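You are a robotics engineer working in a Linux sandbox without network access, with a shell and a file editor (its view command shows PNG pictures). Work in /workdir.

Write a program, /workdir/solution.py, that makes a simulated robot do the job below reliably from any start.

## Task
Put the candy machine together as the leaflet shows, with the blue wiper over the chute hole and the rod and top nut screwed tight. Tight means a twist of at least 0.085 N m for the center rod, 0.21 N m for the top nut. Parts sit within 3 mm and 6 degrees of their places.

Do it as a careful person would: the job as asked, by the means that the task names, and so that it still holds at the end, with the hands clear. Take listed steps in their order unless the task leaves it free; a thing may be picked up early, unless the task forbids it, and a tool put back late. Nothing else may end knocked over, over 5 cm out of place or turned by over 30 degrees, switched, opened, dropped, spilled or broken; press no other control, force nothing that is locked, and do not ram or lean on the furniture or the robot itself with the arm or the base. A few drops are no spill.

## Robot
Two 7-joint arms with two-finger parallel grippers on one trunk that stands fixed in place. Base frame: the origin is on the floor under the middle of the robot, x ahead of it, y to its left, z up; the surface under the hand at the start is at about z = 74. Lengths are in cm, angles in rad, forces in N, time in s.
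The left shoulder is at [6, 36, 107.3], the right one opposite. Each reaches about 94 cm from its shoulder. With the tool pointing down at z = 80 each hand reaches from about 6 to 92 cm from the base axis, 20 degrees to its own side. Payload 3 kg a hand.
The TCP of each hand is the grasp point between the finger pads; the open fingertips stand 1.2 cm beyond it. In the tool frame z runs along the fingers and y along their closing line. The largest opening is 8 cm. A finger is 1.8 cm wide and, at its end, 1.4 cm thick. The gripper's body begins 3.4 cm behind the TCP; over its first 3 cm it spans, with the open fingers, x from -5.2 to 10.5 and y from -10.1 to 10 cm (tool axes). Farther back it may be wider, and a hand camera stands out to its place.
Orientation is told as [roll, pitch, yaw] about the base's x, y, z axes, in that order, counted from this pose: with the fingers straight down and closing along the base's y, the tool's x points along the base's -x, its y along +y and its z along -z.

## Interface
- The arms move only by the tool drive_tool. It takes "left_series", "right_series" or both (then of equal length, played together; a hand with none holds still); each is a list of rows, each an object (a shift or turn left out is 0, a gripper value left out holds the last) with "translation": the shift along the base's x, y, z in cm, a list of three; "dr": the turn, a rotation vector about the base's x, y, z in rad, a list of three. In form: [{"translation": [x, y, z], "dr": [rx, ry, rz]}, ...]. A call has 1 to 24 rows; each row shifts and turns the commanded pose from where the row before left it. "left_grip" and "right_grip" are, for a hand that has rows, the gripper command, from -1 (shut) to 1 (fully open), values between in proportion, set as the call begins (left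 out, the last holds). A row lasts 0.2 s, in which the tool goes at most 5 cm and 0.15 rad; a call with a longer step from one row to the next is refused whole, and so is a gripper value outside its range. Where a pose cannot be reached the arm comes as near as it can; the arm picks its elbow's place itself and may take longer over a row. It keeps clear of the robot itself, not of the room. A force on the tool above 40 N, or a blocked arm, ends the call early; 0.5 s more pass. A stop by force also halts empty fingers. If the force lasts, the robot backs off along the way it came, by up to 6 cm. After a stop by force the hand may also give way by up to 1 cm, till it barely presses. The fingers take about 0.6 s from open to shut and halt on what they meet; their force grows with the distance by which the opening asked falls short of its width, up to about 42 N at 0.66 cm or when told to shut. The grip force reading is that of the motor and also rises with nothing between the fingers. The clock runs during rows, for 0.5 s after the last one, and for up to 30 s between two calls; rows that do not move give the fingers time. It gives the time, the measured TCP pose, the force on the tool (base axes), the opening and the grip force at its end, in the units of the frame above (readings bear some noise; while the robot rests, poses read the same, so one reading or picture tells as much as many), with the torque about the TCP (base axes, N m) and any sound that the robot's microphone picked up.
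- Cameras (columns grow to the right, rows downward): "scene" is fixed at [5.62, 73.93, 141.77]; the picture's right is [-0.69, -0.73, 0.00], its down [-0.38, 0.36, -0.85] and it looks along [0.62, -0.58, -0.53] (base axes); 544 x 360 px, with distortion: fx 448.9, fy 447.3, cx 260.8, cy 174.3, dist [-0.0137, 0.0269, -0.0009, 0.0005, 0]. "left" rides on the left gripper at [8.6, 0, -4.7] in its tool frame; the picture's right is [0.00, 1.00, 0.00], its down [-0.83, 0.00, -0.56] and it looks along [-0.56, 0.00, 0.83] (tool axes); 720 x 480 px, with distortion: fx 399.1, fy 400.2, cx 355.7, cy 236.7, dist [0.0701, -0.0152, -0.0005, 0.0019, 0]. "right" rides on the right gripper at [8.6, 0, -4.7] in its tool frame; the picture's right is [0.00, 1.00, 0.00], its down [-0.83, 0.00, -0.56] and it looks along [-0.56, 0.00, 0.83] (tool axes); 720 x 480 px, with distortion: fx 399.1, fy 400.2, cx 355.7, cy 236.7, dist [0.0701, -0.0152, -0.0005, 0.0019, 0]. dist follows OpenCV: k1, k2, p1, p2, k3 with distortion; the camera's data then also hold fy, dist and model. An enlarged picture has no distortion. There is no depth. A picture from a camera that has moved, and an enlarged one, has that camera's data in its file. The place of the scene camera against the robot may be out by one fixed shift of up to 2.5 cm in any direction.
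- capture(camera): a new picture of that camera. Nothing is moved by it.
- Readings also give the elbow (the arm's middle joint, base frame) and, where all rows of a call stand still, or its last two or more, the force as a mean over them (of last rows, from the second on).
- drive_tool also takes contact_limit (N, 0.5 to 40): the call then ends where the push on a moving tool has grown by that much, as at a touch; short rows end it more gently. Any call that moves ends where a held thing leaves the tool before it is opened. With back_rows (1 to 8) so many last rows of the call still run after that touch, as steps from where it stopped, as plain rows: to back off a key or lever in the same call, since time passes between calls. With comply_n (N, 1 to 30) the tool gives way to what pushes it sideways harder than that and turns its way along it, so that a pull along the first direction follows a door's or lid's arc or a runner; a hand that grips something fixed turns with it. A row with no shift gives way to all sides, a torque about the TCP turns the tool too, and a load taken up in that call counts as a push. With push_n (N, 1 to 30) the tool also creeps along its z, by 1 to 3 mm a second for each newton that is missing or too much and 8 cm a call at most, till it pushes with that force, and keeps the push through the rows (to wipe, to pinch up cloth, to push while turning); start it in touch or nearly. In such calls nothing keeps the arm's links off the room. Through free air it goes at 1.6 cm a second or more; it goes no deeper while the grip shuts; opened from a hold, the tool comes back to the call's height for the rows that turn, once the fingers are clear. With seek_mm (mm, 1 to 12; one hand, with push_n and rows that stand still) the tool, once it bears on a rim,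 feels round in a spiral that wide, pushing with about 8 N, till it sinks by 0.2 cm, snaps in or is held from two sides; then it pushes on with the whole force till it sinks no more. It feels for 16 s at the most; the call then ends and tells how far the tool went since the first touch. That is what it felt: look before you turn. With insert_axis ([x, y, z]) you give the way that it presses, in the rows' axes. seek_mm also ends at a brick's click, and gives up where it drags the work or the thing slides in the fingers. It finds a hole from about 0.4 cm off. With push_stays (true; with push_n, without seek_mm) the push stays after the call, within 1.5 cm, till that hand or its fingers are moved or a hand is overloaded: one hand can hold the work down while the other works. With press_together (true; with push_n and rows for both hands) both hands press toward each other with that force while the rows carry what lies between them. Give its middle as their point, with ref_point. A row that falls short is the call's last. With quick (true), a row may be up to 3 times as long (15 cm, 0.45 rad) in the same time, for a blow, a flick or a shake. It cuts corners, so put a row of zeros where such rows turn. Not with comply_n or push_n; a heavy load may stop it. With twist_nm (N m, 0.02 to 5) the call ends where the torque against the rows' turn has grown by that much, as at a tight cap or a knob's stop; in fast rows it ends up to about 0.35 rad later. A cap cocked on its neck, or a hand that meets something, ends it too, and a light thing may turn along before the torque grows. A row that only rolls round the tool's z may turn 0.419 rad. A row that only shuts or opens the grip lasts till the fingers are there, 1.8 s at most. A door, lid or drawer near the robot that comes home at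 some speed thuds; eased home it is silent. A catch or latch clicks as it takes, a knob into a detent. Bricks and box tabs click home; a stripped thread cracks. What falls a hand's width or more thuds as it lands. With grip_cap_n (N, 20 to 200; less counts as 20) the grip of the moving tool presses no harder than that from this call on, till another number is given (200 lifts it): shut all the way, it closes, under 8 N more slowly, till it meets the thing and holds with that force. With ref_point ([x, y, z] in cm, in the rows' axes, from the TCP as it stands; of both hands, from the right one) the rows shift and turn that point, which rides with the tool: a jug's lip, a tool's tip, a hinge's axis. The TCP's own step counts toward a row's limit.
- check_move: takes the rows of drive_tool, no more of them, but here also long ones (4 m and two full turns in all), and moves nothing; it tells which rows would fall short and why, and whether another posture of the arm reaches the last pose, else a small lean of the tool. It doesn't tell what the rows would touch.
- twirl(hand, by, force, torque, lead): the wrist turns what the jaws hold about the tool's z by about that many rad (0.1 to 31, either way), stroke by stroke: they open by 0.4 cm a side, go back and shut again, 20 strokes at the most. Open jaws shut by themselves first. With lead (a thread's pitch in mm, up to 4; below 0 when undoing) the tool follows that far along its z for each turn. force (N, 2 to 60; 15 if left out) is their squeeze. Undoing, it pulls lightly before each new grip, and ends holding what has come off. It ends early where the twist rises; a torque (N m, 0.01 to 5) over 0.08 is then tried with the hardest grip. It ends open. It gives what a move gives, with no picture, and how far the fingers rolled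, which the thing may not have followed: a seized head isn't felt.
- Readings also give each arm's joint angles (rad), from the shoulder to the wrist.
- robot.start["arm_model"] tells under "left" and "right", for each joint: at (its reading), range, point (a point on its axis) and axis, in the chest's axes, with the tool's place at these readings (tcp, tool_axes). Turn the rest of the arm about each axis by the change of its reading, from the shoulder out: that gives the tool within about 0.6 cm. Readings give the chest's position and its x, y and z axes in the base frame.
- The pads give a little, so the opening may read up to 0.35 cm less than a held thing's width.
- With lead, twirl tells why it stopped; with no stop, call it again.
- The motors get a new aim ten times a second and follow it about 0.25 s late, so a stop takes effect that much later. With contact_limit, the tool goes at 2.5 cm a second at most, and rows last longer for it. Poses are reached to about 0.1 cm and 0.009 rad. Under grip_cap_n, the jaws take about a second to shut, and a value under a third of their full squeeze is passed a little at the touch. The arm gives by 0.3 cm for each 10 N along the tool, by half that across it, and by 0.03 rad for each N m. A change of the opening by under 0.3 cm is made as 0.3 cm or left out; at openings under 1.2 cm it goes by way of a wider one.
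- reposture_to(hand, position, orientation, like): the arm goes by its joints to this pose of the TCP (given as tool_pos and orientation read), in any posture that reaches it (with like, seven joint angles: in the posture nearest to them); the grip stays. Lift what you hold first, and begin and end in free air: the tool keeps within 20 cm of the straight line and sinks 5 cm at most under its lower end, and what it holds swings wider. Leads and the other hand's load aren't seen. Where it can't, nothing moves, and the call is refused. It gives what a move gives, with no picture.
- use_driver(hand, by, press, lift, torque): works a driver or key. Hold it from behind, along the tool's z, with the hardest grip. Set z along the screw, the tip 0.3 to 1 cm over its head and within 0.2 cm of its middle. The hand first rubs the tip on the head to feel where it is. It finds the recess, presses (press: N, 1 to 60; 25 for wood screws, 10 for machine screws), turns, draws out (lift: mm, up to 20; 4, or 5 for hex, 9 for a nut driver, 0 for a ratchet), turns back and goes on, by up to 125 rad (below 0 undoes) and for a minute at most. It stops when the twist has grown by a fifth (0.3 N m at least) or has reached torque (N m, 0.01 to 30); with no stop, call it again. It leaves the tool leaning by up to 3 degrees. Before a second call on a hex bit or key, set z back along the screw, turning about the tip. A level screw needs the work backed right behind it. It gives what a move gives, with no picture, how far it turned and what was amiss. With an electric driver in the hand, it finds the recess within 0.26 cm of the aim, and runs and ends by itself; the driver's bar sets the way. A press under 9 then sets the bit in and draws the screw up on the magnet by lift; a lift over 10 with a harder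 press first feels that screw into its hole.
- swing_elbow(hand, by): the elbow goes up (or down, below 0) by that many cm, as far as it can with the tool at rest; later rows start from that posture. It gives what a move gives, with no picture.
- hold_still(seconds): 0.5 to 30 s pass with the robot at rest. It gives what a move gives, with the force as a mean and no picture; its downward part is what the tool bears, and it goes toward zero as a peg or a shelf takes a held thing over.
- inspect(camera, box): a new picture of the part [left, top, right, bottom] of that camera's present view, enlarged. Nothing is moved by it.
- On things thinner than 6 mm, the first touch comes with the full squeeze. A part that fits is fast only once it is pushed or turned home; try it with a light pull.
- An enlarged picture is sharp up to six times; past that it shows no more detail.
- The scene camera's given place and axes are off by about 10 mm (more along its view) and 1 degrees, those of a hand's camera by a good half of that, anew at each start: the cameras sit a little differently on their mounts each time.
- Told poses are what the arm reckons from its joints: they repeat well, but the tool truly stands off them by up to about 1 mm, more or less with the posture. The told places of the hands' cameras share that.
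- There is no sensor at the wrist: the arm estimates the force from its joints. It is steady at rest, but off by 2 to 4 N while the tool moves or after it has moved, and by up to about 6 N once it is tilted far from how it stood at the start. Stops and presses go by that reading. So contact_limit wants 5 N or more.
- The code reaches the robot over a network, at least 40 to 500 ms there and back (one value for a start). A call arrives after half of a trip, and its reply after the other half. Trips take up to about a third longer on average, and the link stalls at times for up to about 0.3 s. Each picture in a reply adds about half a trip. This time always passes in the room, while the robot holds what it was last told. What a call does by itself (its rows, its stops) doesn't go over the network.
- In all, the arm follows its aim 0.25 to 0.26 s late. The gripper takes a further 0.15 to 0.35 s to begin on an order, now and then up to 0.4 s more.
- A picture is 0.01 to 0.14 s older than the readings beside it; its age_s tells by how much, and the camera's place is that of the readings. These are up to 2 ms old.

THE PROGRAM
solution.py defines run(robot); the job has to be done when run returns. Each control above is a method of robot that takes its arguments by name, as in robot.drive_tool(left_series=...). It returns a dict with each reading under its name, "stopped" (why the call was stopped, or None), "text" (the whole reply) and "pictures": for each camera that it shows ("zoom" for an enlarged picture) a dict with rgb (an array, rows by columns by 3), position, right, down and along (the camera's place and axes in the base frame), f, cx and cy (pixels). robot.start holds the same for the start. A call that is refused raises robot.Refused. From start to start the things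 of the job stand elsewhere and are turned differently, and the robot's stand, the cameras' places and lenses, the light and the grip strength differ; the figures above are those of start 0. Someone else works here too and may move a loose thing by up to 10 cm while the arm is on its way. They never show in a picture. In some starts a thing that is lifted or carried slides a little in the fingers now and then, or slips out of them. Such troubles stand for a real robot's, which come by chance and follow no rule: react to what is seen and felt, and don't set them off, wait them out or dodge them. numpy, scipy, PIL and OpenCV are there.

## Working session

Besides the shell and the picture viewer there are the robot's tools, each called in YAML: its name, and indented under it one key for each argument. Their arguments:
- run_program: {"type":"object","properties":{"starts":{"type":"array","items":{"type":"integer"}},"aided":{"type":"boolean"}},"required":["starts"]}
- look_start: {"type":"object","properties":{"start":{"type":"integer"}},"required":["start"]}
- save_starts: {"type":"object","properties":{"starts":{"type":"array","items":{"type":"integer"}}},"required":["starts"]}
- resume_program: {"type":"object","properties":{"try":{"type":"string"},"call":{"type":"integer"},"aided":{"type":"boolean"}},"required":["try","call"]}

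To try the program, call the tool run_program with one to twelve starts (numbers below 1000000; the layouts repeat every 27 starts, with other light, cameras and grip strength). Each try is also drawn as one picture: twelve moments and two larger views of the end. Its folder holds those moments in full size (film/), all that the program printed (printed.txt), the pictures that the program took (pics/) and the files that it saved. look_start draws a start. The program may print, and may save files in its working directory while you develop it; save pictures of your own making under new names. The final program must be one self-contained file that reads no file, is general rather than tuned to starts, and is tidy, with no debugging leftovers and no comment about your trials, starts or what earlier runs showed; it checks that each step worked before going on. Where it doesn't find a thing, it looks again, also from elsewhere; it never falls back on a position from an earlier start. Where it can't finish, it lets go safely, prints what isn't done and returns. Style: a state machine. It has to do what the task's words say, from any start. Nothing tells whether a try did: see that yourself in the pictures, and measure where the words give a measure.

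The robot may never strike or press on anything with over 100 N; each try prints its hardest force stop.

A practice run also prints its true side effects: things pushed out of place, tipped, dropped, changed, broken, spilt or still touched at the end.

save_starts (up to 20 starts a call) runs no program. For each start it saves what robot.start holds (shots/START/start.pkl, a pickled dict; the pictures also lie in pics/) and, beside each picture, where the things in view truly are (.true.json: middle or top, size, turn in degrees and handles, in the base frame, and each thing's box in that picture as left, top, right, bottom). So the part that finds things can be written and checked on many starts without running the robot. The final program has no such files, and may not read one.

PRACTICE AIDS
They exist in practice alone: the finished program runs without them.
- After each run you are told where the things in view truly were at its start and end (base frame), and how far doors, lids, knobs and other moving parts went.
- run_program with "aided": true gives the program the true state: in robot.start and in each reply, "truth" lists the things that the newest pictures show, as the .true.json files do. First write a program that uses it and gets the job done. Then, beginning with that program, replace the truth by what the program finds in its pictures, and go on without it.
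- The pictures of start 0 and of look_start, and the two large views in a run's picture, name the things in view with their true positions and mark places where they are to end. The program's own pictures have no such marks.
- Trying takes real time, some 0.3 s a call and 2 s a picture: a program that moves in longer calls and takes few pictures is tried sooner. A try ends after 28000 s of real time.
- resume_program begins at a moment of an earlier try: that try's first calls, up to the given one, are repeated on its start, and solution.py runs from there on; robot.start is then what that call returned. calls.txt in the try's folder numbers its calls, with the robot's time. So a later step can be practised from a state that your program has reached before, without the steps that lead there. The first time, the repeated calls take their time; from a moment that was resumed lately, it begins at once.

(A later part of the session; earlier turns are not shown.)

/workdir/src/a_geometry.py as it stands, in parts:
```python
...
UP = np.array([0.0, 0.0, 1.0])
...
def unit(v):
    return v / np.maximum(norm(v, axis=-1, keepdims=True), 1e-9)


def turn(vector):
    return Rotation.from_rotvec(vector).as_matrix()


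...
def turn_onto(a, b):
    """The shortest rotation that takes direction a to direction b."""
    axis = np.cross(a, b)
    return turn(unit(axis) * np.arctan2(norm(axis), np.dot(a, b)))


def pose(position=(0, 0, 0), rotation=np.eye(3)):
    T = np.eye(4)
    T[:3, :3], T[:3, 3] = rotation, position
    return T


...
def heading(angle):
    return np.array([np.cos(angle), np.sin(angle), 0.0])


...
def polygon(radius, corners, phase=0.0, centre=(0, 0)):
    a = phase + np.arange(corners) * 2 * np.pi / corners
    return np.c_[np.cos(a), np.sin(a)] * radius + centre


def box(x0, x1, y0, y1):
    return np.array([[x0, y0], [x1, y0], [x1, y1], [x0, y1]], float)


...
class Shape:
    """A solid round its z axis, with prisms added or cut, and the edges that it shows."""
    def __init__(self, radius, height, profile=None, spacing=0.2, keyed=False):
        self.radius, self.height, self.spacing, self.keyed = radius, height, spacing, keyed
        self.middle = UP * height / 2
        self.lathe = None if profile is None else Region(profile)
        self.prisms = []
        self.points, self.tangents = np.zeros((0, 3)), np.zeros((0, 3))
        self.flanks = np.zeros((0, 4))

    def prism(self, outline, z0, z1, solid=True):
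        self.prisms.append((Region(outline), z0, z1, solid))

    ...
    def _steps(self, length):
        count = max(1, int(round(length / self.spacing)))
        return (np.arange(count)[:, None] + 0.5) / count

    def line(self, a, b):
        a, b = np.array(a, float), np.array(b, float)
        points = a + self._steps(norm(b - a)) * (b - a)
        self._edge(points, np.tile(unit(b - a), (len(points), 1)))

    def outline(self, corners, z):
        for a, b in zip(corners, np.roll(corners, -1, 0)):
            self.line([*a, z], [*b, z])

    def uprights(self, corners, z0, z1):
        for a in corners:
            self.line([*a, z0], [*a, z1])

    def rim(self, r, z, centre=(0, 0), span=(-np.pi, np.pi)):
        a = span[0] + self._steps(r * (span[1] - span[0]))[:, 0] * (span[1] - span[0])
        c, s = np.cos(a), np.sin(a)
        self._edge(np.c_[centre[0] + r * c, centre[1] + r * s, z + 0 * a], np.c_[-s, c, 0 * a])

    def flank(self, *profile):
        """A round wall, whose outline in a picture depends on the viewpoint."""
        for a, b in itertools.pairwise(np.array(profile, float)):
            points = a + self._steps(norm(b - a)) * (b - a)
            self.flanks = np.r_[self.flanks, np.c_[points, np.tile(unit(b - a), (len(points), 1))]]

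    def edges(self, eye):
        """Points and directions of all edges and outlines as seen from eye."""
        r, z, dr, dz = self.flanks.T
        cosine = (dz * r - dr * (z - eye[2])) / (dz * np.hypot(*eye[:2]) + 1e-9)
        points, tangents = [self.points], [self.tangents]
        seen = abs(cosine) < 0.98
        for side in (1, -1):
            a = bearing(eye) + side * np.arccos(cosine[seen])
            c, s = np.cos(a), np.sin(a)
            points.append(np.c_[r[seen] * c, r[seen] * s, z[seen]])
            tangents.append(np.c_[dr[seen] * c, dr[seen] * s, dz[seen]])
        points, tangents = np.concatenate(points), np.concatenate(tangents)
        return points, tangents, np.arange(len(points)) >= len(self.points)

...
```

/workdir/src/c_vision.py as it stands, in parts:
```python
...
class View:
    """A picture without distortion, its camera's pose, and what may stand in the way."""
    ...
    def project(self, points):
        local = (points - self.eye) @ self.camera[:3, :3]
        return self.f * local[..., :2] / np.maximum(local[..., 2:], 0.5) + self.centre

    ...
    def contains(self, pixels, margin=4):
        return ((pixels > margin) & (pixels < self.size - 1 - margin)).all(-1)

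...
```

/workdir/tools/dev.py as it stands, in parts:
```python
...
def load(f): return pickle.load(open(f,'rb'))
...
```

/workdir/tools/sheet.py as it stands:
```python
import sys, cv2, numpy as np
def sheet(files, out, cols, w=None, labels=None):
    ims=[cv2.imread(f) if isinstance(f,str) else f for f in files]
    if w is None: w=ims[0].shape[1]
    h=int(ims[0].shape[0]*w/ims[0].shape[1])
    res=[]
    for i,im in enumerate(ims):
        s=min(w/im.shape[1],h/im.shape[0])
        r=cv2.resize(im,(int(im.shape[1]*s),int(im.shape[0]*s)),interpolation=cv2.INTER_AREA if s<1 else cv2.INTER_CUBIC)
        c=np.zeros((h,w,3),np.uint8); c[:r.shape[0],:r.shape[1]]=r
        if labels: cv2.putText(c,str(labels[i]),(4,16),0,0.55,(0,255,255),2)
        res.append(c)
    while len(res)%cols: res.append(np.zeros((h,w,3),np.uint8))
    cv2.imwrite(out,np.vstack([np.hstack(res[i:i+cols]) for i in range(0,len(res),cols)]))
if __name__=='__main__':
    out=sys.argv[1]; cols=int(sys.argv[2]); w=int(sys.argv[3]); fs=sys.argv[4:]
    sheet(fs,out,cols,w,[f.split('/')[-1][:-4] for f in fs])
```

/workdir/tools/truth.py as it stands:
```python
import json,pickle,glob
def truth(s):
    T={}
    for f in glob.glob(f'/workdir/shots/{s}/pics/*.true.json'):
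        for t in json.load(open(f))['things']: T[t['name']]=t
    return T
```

View /tmp/a.png

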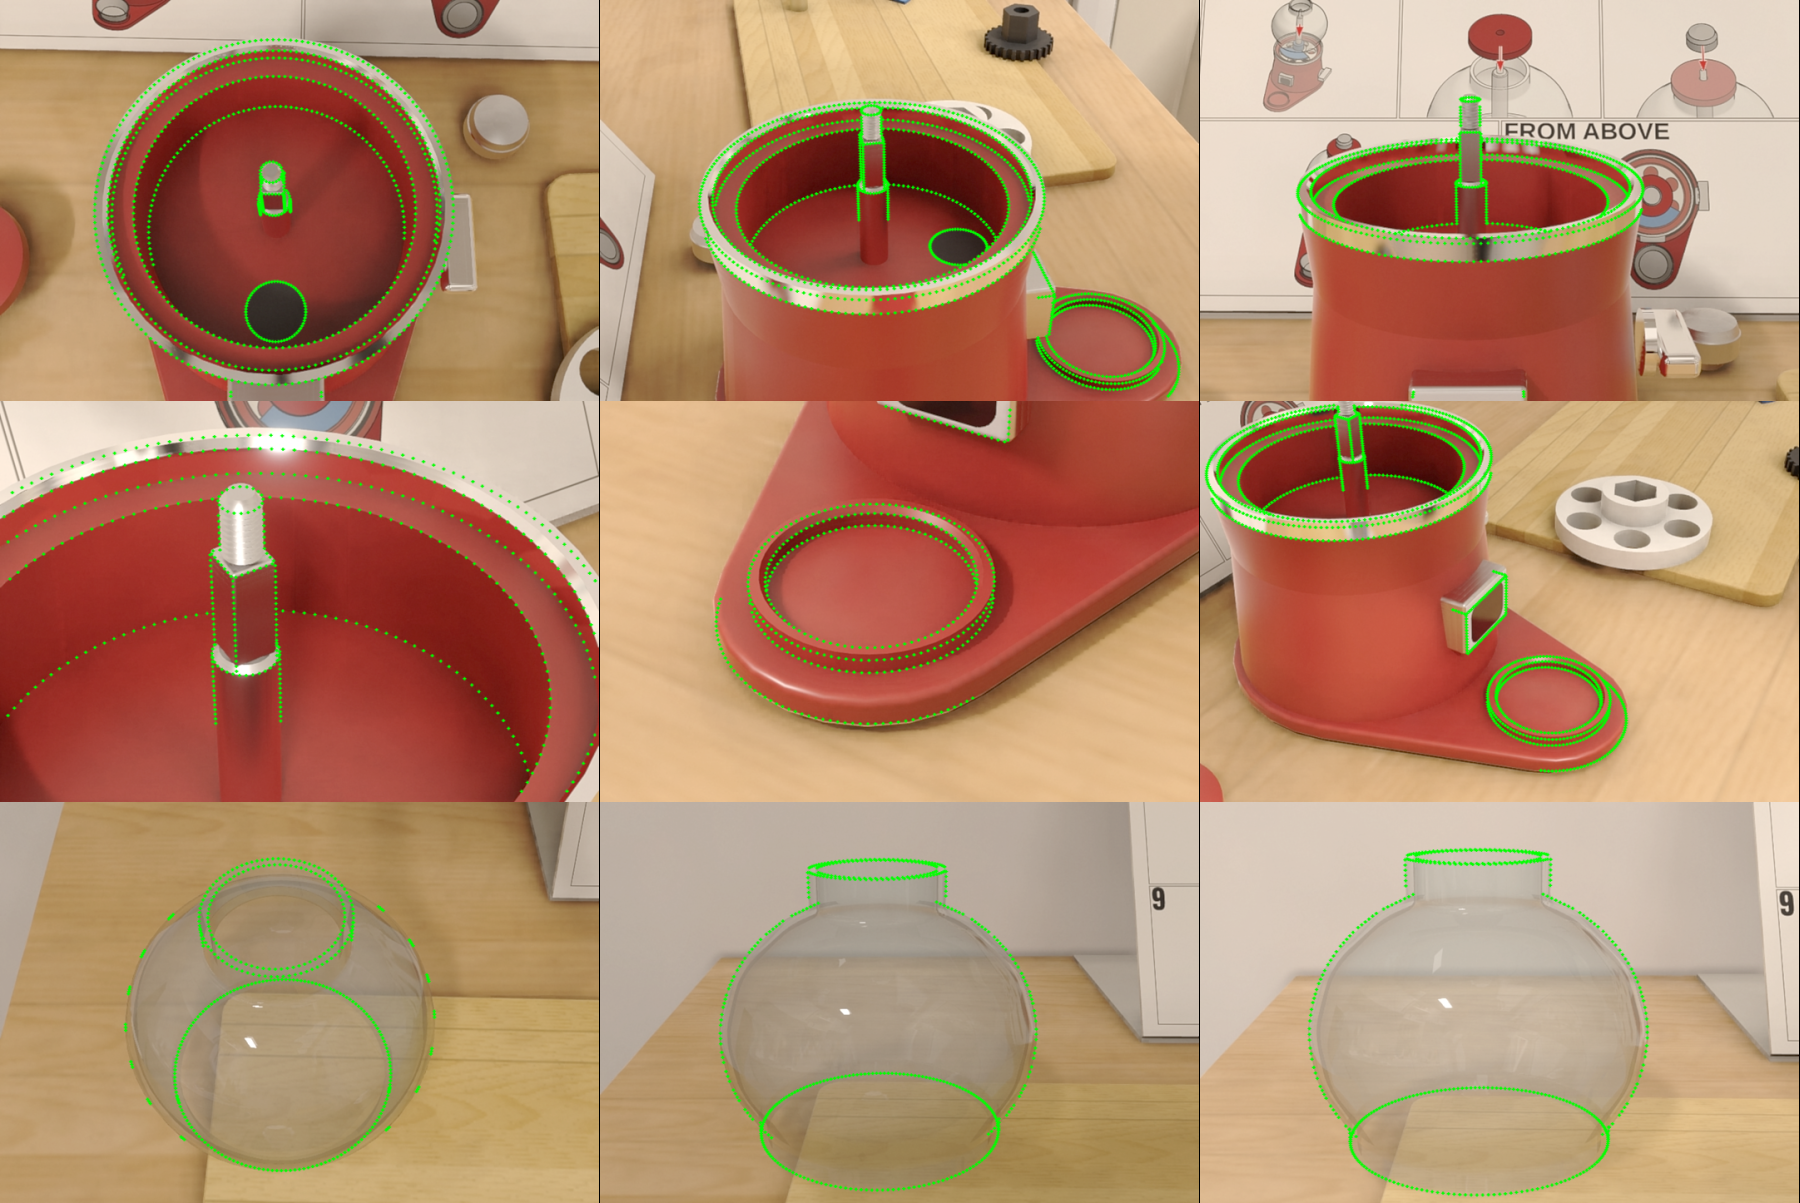

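```bash
cd /workdir
python3 - <<'EOF'
s=open('src/a_geometry.py').read()
s=s.replace("""        self.flanks = np.zeros((0, 4))

    def prism""","""        self.flanks = np.zeros((0, 4))
        self.bulges = []

    def prism""")
s=s.replace("""    def edges(self, eye):
""","""    def bulge(self, radius, half_height, centre, z0, z1):
        \"\"\"An ellipsoid's wall between the heights z0 and z1.\"\"\"
        self.bulges.append((np.array([radius, radius, half_height]), UP * centre, z0, z1))

    def edges(self, eye):
""")
s=s.replace("""        points, tangents = np.concatenate(points), np.concatenate(tangents)
        return""","""        for axes, centre, z0, z1 in self.bulges:
            to_eye = (eye - centre) / axes
            share = 1 / max(to_eye @ to_eye, 1.01)
            a = 2 * np.pi * self._steps(2 * np.pi * axes[0])
            u, v = turn_onto(UP, unit(to_eye)).T[:2]
            ring = centre + axes * (share * to_eye + np.sqrt(1 - share) * (np.cos(a) * u + np.sin(a) * v))
            kept = (ring[:, 2] > z0) & (ring[:, 2] < z1)
            points.append(ring[kept])
            tangents.append(unit(axes * (np.cos(a) * v - np.sin(a) * u))[kept])
        points, tangents = np.concatenate(points), np.concatenate(tangents)
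        return""")
open('src/a_geometry.py','w').write(s)
EOF
cat > src/b_models.py <<'EOF'
# ---------------------------------------------------------------- models of the things

def turned(profile, rims, flanks, spacing, keyed=False):
    """A shape from its profile, with the indices of its sharp rims and its round walls."""
    profile = np.array(profile, float)
    shape = Shape(*profile.max(0), profile, spacing, keyed)
    for i in rims:
        shape.rim(*profile[i])
    for i in flanks:
        shape.flank(profile[i], profile[i + 1])
    return shape


def hexagon(across_flats):
    return polygon(across_flats / np.sqrt(3), 6)


def square(side):
    return polygon(side / np.sqrt(2), 4, np.pi / 4)


def gear_shape():
    shape = Shape(2.45, 2.8, [(0, 0), (2.2, 0), (2.2, 0.78), (0, 0.78)], 0.12, keyed=True)
    hub = hexagon(2.2)
    shape.prism(hub, 0.7, 2.78)
    shape.prism(polygon(0.55, 24), -1, 4, solid=False)
    shape.uprights(hub, 0.78, 2.78)
    for z in (0.78, 2.78):
        shape.outline(hub, z)
    for z in (0, 2.78):
        shape.rim(0.547, z)
    for a in np.arange(24) * np.pi / 12:
        tooth = box(2.2, 2.44, -0.117, 0.117) @ turn(UP * a)[:2, :2].T
        shape.prism(tooth, 0, 0.78)
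        shape.line([*tooth[1], 0], [*tooth[1], 0.78])
        for z in (0, 0.78):
            shape.rim(2.2, z, span=(a + 0.06, a + 0.2))
            for start, end in itertools.pairwise(tooth):
                shape.line([*start, z], [*end, z])
    return shape


def wheel_shape():
    shape = turned([(0, 0), (4.4, 0), (4.4, 1.1), (1.853, 1.1), (1.853, 2.395), (0, 2.395)],
                   [1, 2, 3, 4], [1, 3], 0.2, keyed=True)
    for centre in polygon(3.095, 6):
        shape.prism(polygon(0.98, 24, 0, centre), -1, 3, solid=False)
        shape.rim(0.977, 0, centre)
        shape.rim(0.977, 1.1, centre)
    shape.spacing = 0.1
    hole = hexagon(2.307)
    shape.prism(hole, -1, 3, solid=False)
    shape.outline(hole, 0)
    shape.outline(hole, 2.395)
    shape.uprights(hole, 0, 2.395)
    return shape


def wiper_shape():
    """The hub stands on the z axis and the fan points along x."""
    shape = turned([(0, 0), (1.3, 0), (1.3, 1.7), (0, 1.7)], [2], [1], 0.1, keyed=True)
    shape.radius = 4.4
    half = 1.043
    shape.prism([(0, 0)] + [4.39 * heading(a)[:2] for a in np.linspace(-half, half, 20)], 0, 0.24)
    shape.prism(square(0.77), -1, 3, solid=False)
    shape.outline(square(0.77), 0)
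    shape.outline(square(0.77), 1.7)
    shape.rim(1.3, 0, span=(1.1, 2 * np.pi - 1.1))
    shape.rim(1.3, 0.24, span=(-1, 1))
    shape.spacing = 0.15
    for z in (0, 0.24):
        shape.rim(4.39, z, span=(-half, half))
        for a in (-half, half):
            shape.line(1.3 * heading(a) + UP * z, 4.39 * heading(a) + UP * z)
    return shape


def rod_shape():
    shape = turned([(0, 0), (0.697, 0), (0.697, 1.58), (0.697, 8.58), (0.28, 8.58), (0.28, 10.7),
                    (0.2, 10.9), (0, 10.9)], [], [1, 2, 4], 0.16)
    shape.spacing = 0.07
    for r, z in ((0.697, 0), (0.697, 1.58), (0.697, 8.58), (0.24, 10.85)):
        shape.rim(r, z)
    return shape


def globe_shape():
    """Clear, so it hides nothing."""
    shape = Shape(6.6, 11.15, None, 0.25)
    shape.bulge(6.53, 5.72, 4.41, 1.0, 9.5)
    shape.bulge(6.24, 5.45, 4.41, 1.2, 9.3)
    shape.rim(5.18, 0)
    shape.spacing = 0.14
    for r in (2.39, 2.7):
        shape.rim(r, 11.15)
        shape.flank((r, 9.9), (r, 11.15))
    return shape


def lid_shape():
    shape = turned([(0.357, 0), (2.17, 0), (2.17, 0.59), (2.895, 0.59), (2.895, 1.39), (0.357, 1.595)],
                   [1, 3, 4], [1, 3], 0.14)
    shape.spacing = 0.07
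    shape.rim(0.357, 1.595)
    return shape


def nut_shape():
    return turned([(0.3, 0), (0.79, 0), (0.79, 0.63), (1.4, 0.63), (1.4, 1.53), (1.2, 1.99), (0, 2.25), (0, 1.4),
                   (0.3, 1.4)], [0, 1, 3, 4, 5], [1, 3, 4], 0.08)


def dish_shape():
    return turned([(0, 0), (2.097, 0), (2.097, 0.73), (2.7, 2.0), (2.537, 2.0), (1.89, 0.3), (0, 0.3)],
                  [1, 3, 4, 5], [1, 2], 0.14)


SEAT_X, FLOOR_Z, LEDGE_Z, RIM_Z, SQUARE_Z, POST_Z = 9.41, 6.98, 9.56, 10.1, 11.9, 13.1


def machine_shape():
    """The base stands on the table with its post on the z axis and its chute along x."""
    shape = turned([(0, 0), (6.2, 0), (6.2, 0.95), (5.9, 0.95), (5.4, 7.5), (5.7, LEDGE_Z), (5.7, RIM_Z),
                    (5.284, RIM_Z), (5.284, LEDGE_Z), (4.583, LEDGE_Z), (4.583, FLOOR_Z), (0.5, FLOOR_Z),
                    (0.5, 10.07), (0.3, 10.07), (0.3, POST_Z), (0, POST_Z)], [5, 6, 7, 9], [], 0.25, keyed=True)
    shape.radius = 7.0
    shape.spacing = 0.12
    shape.rim(1.04, FLOOR_Z, (3.1, 0))
    shape.rim(0.506, 10.07)
    shape.flank((0.31, 12.0), (0.31, 12.9))
    shape.prism(square(0.685), 10, SQUARE_Z)
    shape.outline(square(0.685), SQUARE_Z)
    shape.uprights(square(0.685), 10.07, SQUARE_Z)
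    shape.prism(box(5, 6.39, -1.6, 1.6), 3.45, 5.49)
    for side in (-1.608, 1.608):
        shape.line([6.39, side, 3.45], [6.39, side, 5.49])
    for z in (3.45, 5.49):
        shape.line([6.39, -1.608, z], [6.39, 1.608, z])
    shape.spacing = 0.2
    for r in (2.237, 2.597):
        shape.rim(r, 1.306, (SEAT_X, 0))
    shape.rim(3.36, 0.32, (SEAT_X, 0), (-1.2, 1.2))
    return shape


def pads_shape(width):
    """The edges of the two dark finger pads in the tool frame, at an opening."""
    shape = Shape(6.0, 0.6, None, 0.05, keyed=True)
    for side in (-1, 1):
        for a, b in (((0.862, 0.949, -0.45), (0.862, 0.949, 0.85)), ((0.89, 0.1, -0.55), (0.89, 0.8, -0.55)),
                     ((-0.89, 0.1, -0.54), (-0.89, 0.72, -0.54)), ((0.72, 0.1, 1.097), (0.72, 0.8, 1.097)),
                     ((0.7, 0.804, -0.583), (-0.7, 0.804, -0.583)), ((-0.35, 0, -0.53), (-0.78, 0, -0.53))):
            shape.line(*((np.array(p) + [0, width / 2, 0]) * [1, side, 1] for p in (a, b)))
    return shape


def fingers_shape(width):
    """The room that the fingers take up in the tool frame, for what they hide."""
    shape = Shape(width / 2 + 3.5, 1.4)
    shape.middle = np.zeros(3)
    for side in (-1, 1):
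        for z0, z1, half, inner, outer in ((-0.65, 1.28, 0.95, -0.04, 1.55), (-1.6, -0.6, 1.05, 0.6, 2.1),
                                           (-3.5, -1.6, 1.15, 0.6, 2.9)):
            shape.prism(box(-half, half, side * (width / 2 + inner), side * (width / 2 + outer)), z0, z1)
    return shape


MACHINE = machine_shape()


EOF
cd tools; cat > col.py <<'EOF'
from dev import *
from truth import truth
rows={}
for st in range(27):
    d=load(f'/workdir/shots/{st}/start.pkl'); T=truth(st)
    for h in ('left','right'):
        q=d['pictures'][h]; v=View(q,pose(q['position'],np.stack([q['right'],q['down'],q['along']],1)))
        L=np.log(cv2.blur(v.rgb.astype(np.float32),(3,3))+4); C=np.stack([L[...,0]-L[...,1],L[...,2]-L[...,1],L[...,1]],-1)
        m=(C[...,1]<-0.3)&(C[...,0]>0.05)&(C[...,0]<0.6); wood=np.median(C[m],0); rows.setdefault('wood',[]).append(np.r_[wood,m.mean()])
        for n,dz,r in [('drive gear',0.5,1.4),('portion wheel',0,2.2),('wiper',-.5,.5),('globe',0,4),('globe lid',.7,1.6),('catch dish',0,1),('top nut',1,.5),('candy machine base',0,2),('globe board',.45,3),('wheel board',-.2,3)]:
            if n not in T: continue
            px=v.project(np.array(T[n]['centre'])+UP*dz+np.c_[polygon(r,12),np.zeros(12)])
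            if v.contains(px).all() and px[:,1].max()<350: rows.setdefault(n,[]).append(np.r_[np.median(C[px[:,1].astype(int),px[:,0].astype(int)],0)-wood,0])
for n,r in rows.items(): print(n,len(r),'p5',np.percentile(r,5,0)[:3],'med',np.median(r,0)[:3],'p95',np.percentile(r,95,0)[:3])
sheet([load(f'/workdir/shots/{s}/start.pkl')['pictures'][h]['rgb'][::-1,::-1,::-1].copy() for s,h in [(1,'left'),(1,'right'),(2,'right'),(8,'left'),(9,'left'),(22,'right')]],'/tmp/a.png',3,560)
EOF
python3 col.py
```

```text
wood 54 p5 [ 0.196 -0.606  4.52 ] med [ 0.239 -0.493  4.684] p95 [ 0.28  -0.399  4.838]
portion wheel 45 p5 [-0.205  0.337 -0.035] med [-0.188  0.406  0.138] p95 [-0.168  0.487  0.295]
globe lid 24 p5 [ 0.701  0.22  -1.141] med [ 0.839  0.291 -1.013] p95 [ 0.925  0.351 -0.89 ]
catch dish 25 p5 [-0.198  0.333 -0.276] med [-0.168  0.394 -0.125] p95 [-0.156  0.451  0.309]
globe board 21 p5 [-0.042 -0.112  0.043] med [-0.036 -0.021  0.129] p95 [-0.028  0.019  0.183]
drive gear 36 p5 [-0.184 -0.026 -1.808] med [-0.12   0.332 -1.345] p95 [-0.01   0.476 -0.545]
wiper 30 p5 [-0.97   0.828 -0.806] med [-0.816  0.924 -0.472] p95 [-0.711  1.122 -0.312]
top nut 34 p5 [-0.191  0.004 -0.264] med [-0.166  0.394  0.013] p95 [-0.016  0.499  0.152]
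wheel board 36 p5 [-0.047 -0.239 -0.104] med [-0.028 -0.12   0.035] p95 [-0.006 -0.033  0.181]
candy machine base 25 p5 [ 0.788  0.121 -1.44 ] med [ 0.961  0.23  -1.306] p95 [ 1.098  0.371 -1.031]
globe 12 p5 [-0.135  0.171 -0.063] med [-0.116  0.232 -0.006] p95 [-0.1    0.302  0.077]
```

View /tmp/a.png

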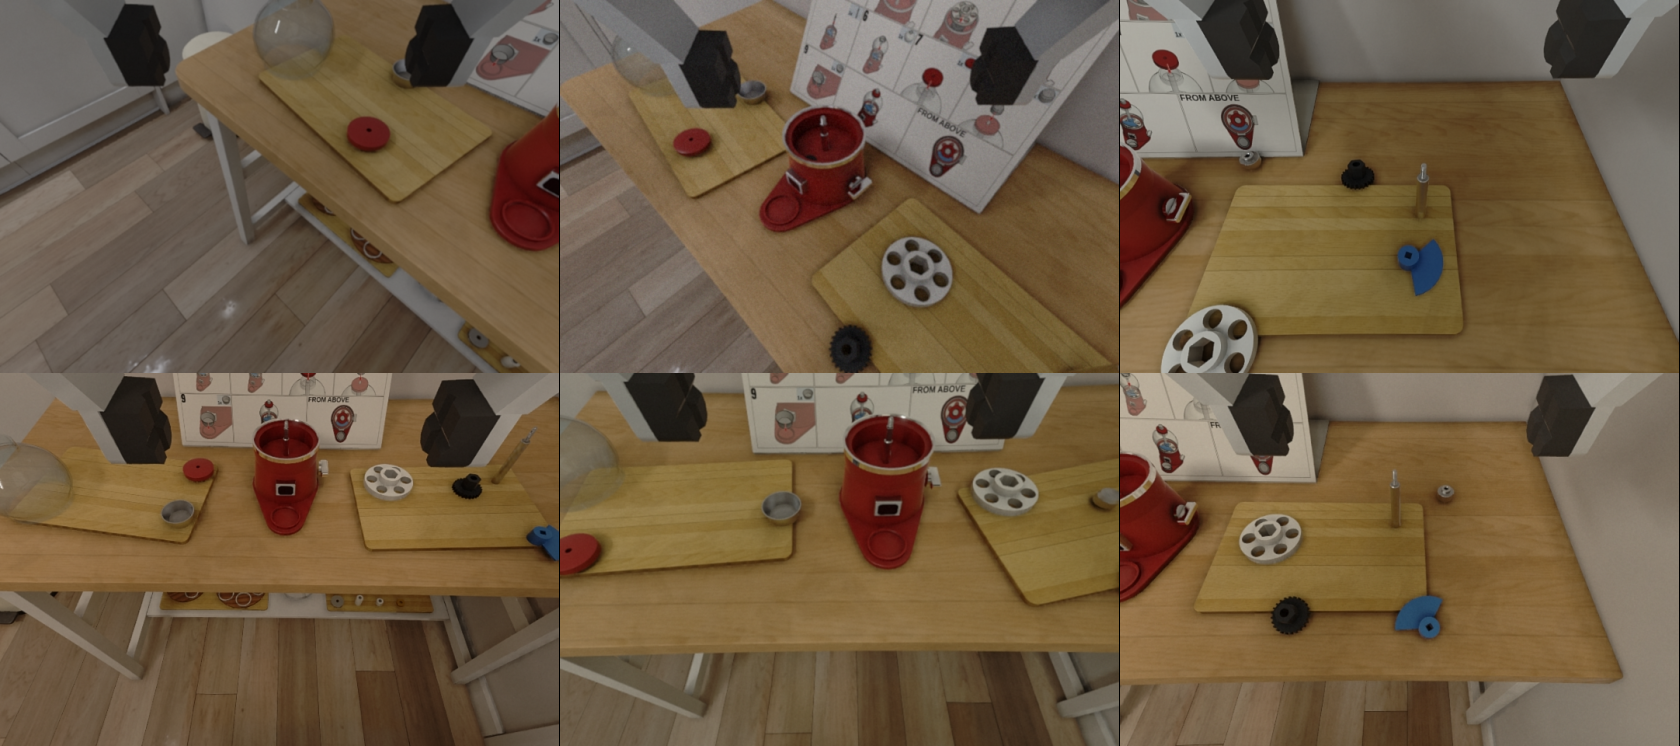

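```bash
cd /workdir; ls; ls src tools runs; wc -l src/*.py tools/*.py
```

```text
pics
runs
shots
solution.py
src
start0
tools
runs:
003_start0
004_start0
005_start0
006_start0
006_start11
006_start4

src:
a_geometry.py
b_models.py
c_vision.py

tools:
ba0.py
cal.pkl
col.py
dev.py
fing.py
fing2.py
fing3.py
geo1.py
geo2.py
geo3.py
lib0.py
sheet.py
truth.py
  200 src/a_geometry.py
  170 src/b_models.py
  217 src/c_vision.py
   53 tools/ba0.py
   15 tools/col.py
   58 tools/dev.py
   28 tools/fing.py
   42 tools/fing2.py
   28 tools/fing3.py
   63 tools/geo1.py
   24 tools/geo2.py
   36 tools/geo3.py
   55 tools/lib0.py
   17 tools/sheet.py
    6 tools/truth.py
 1012 total
```

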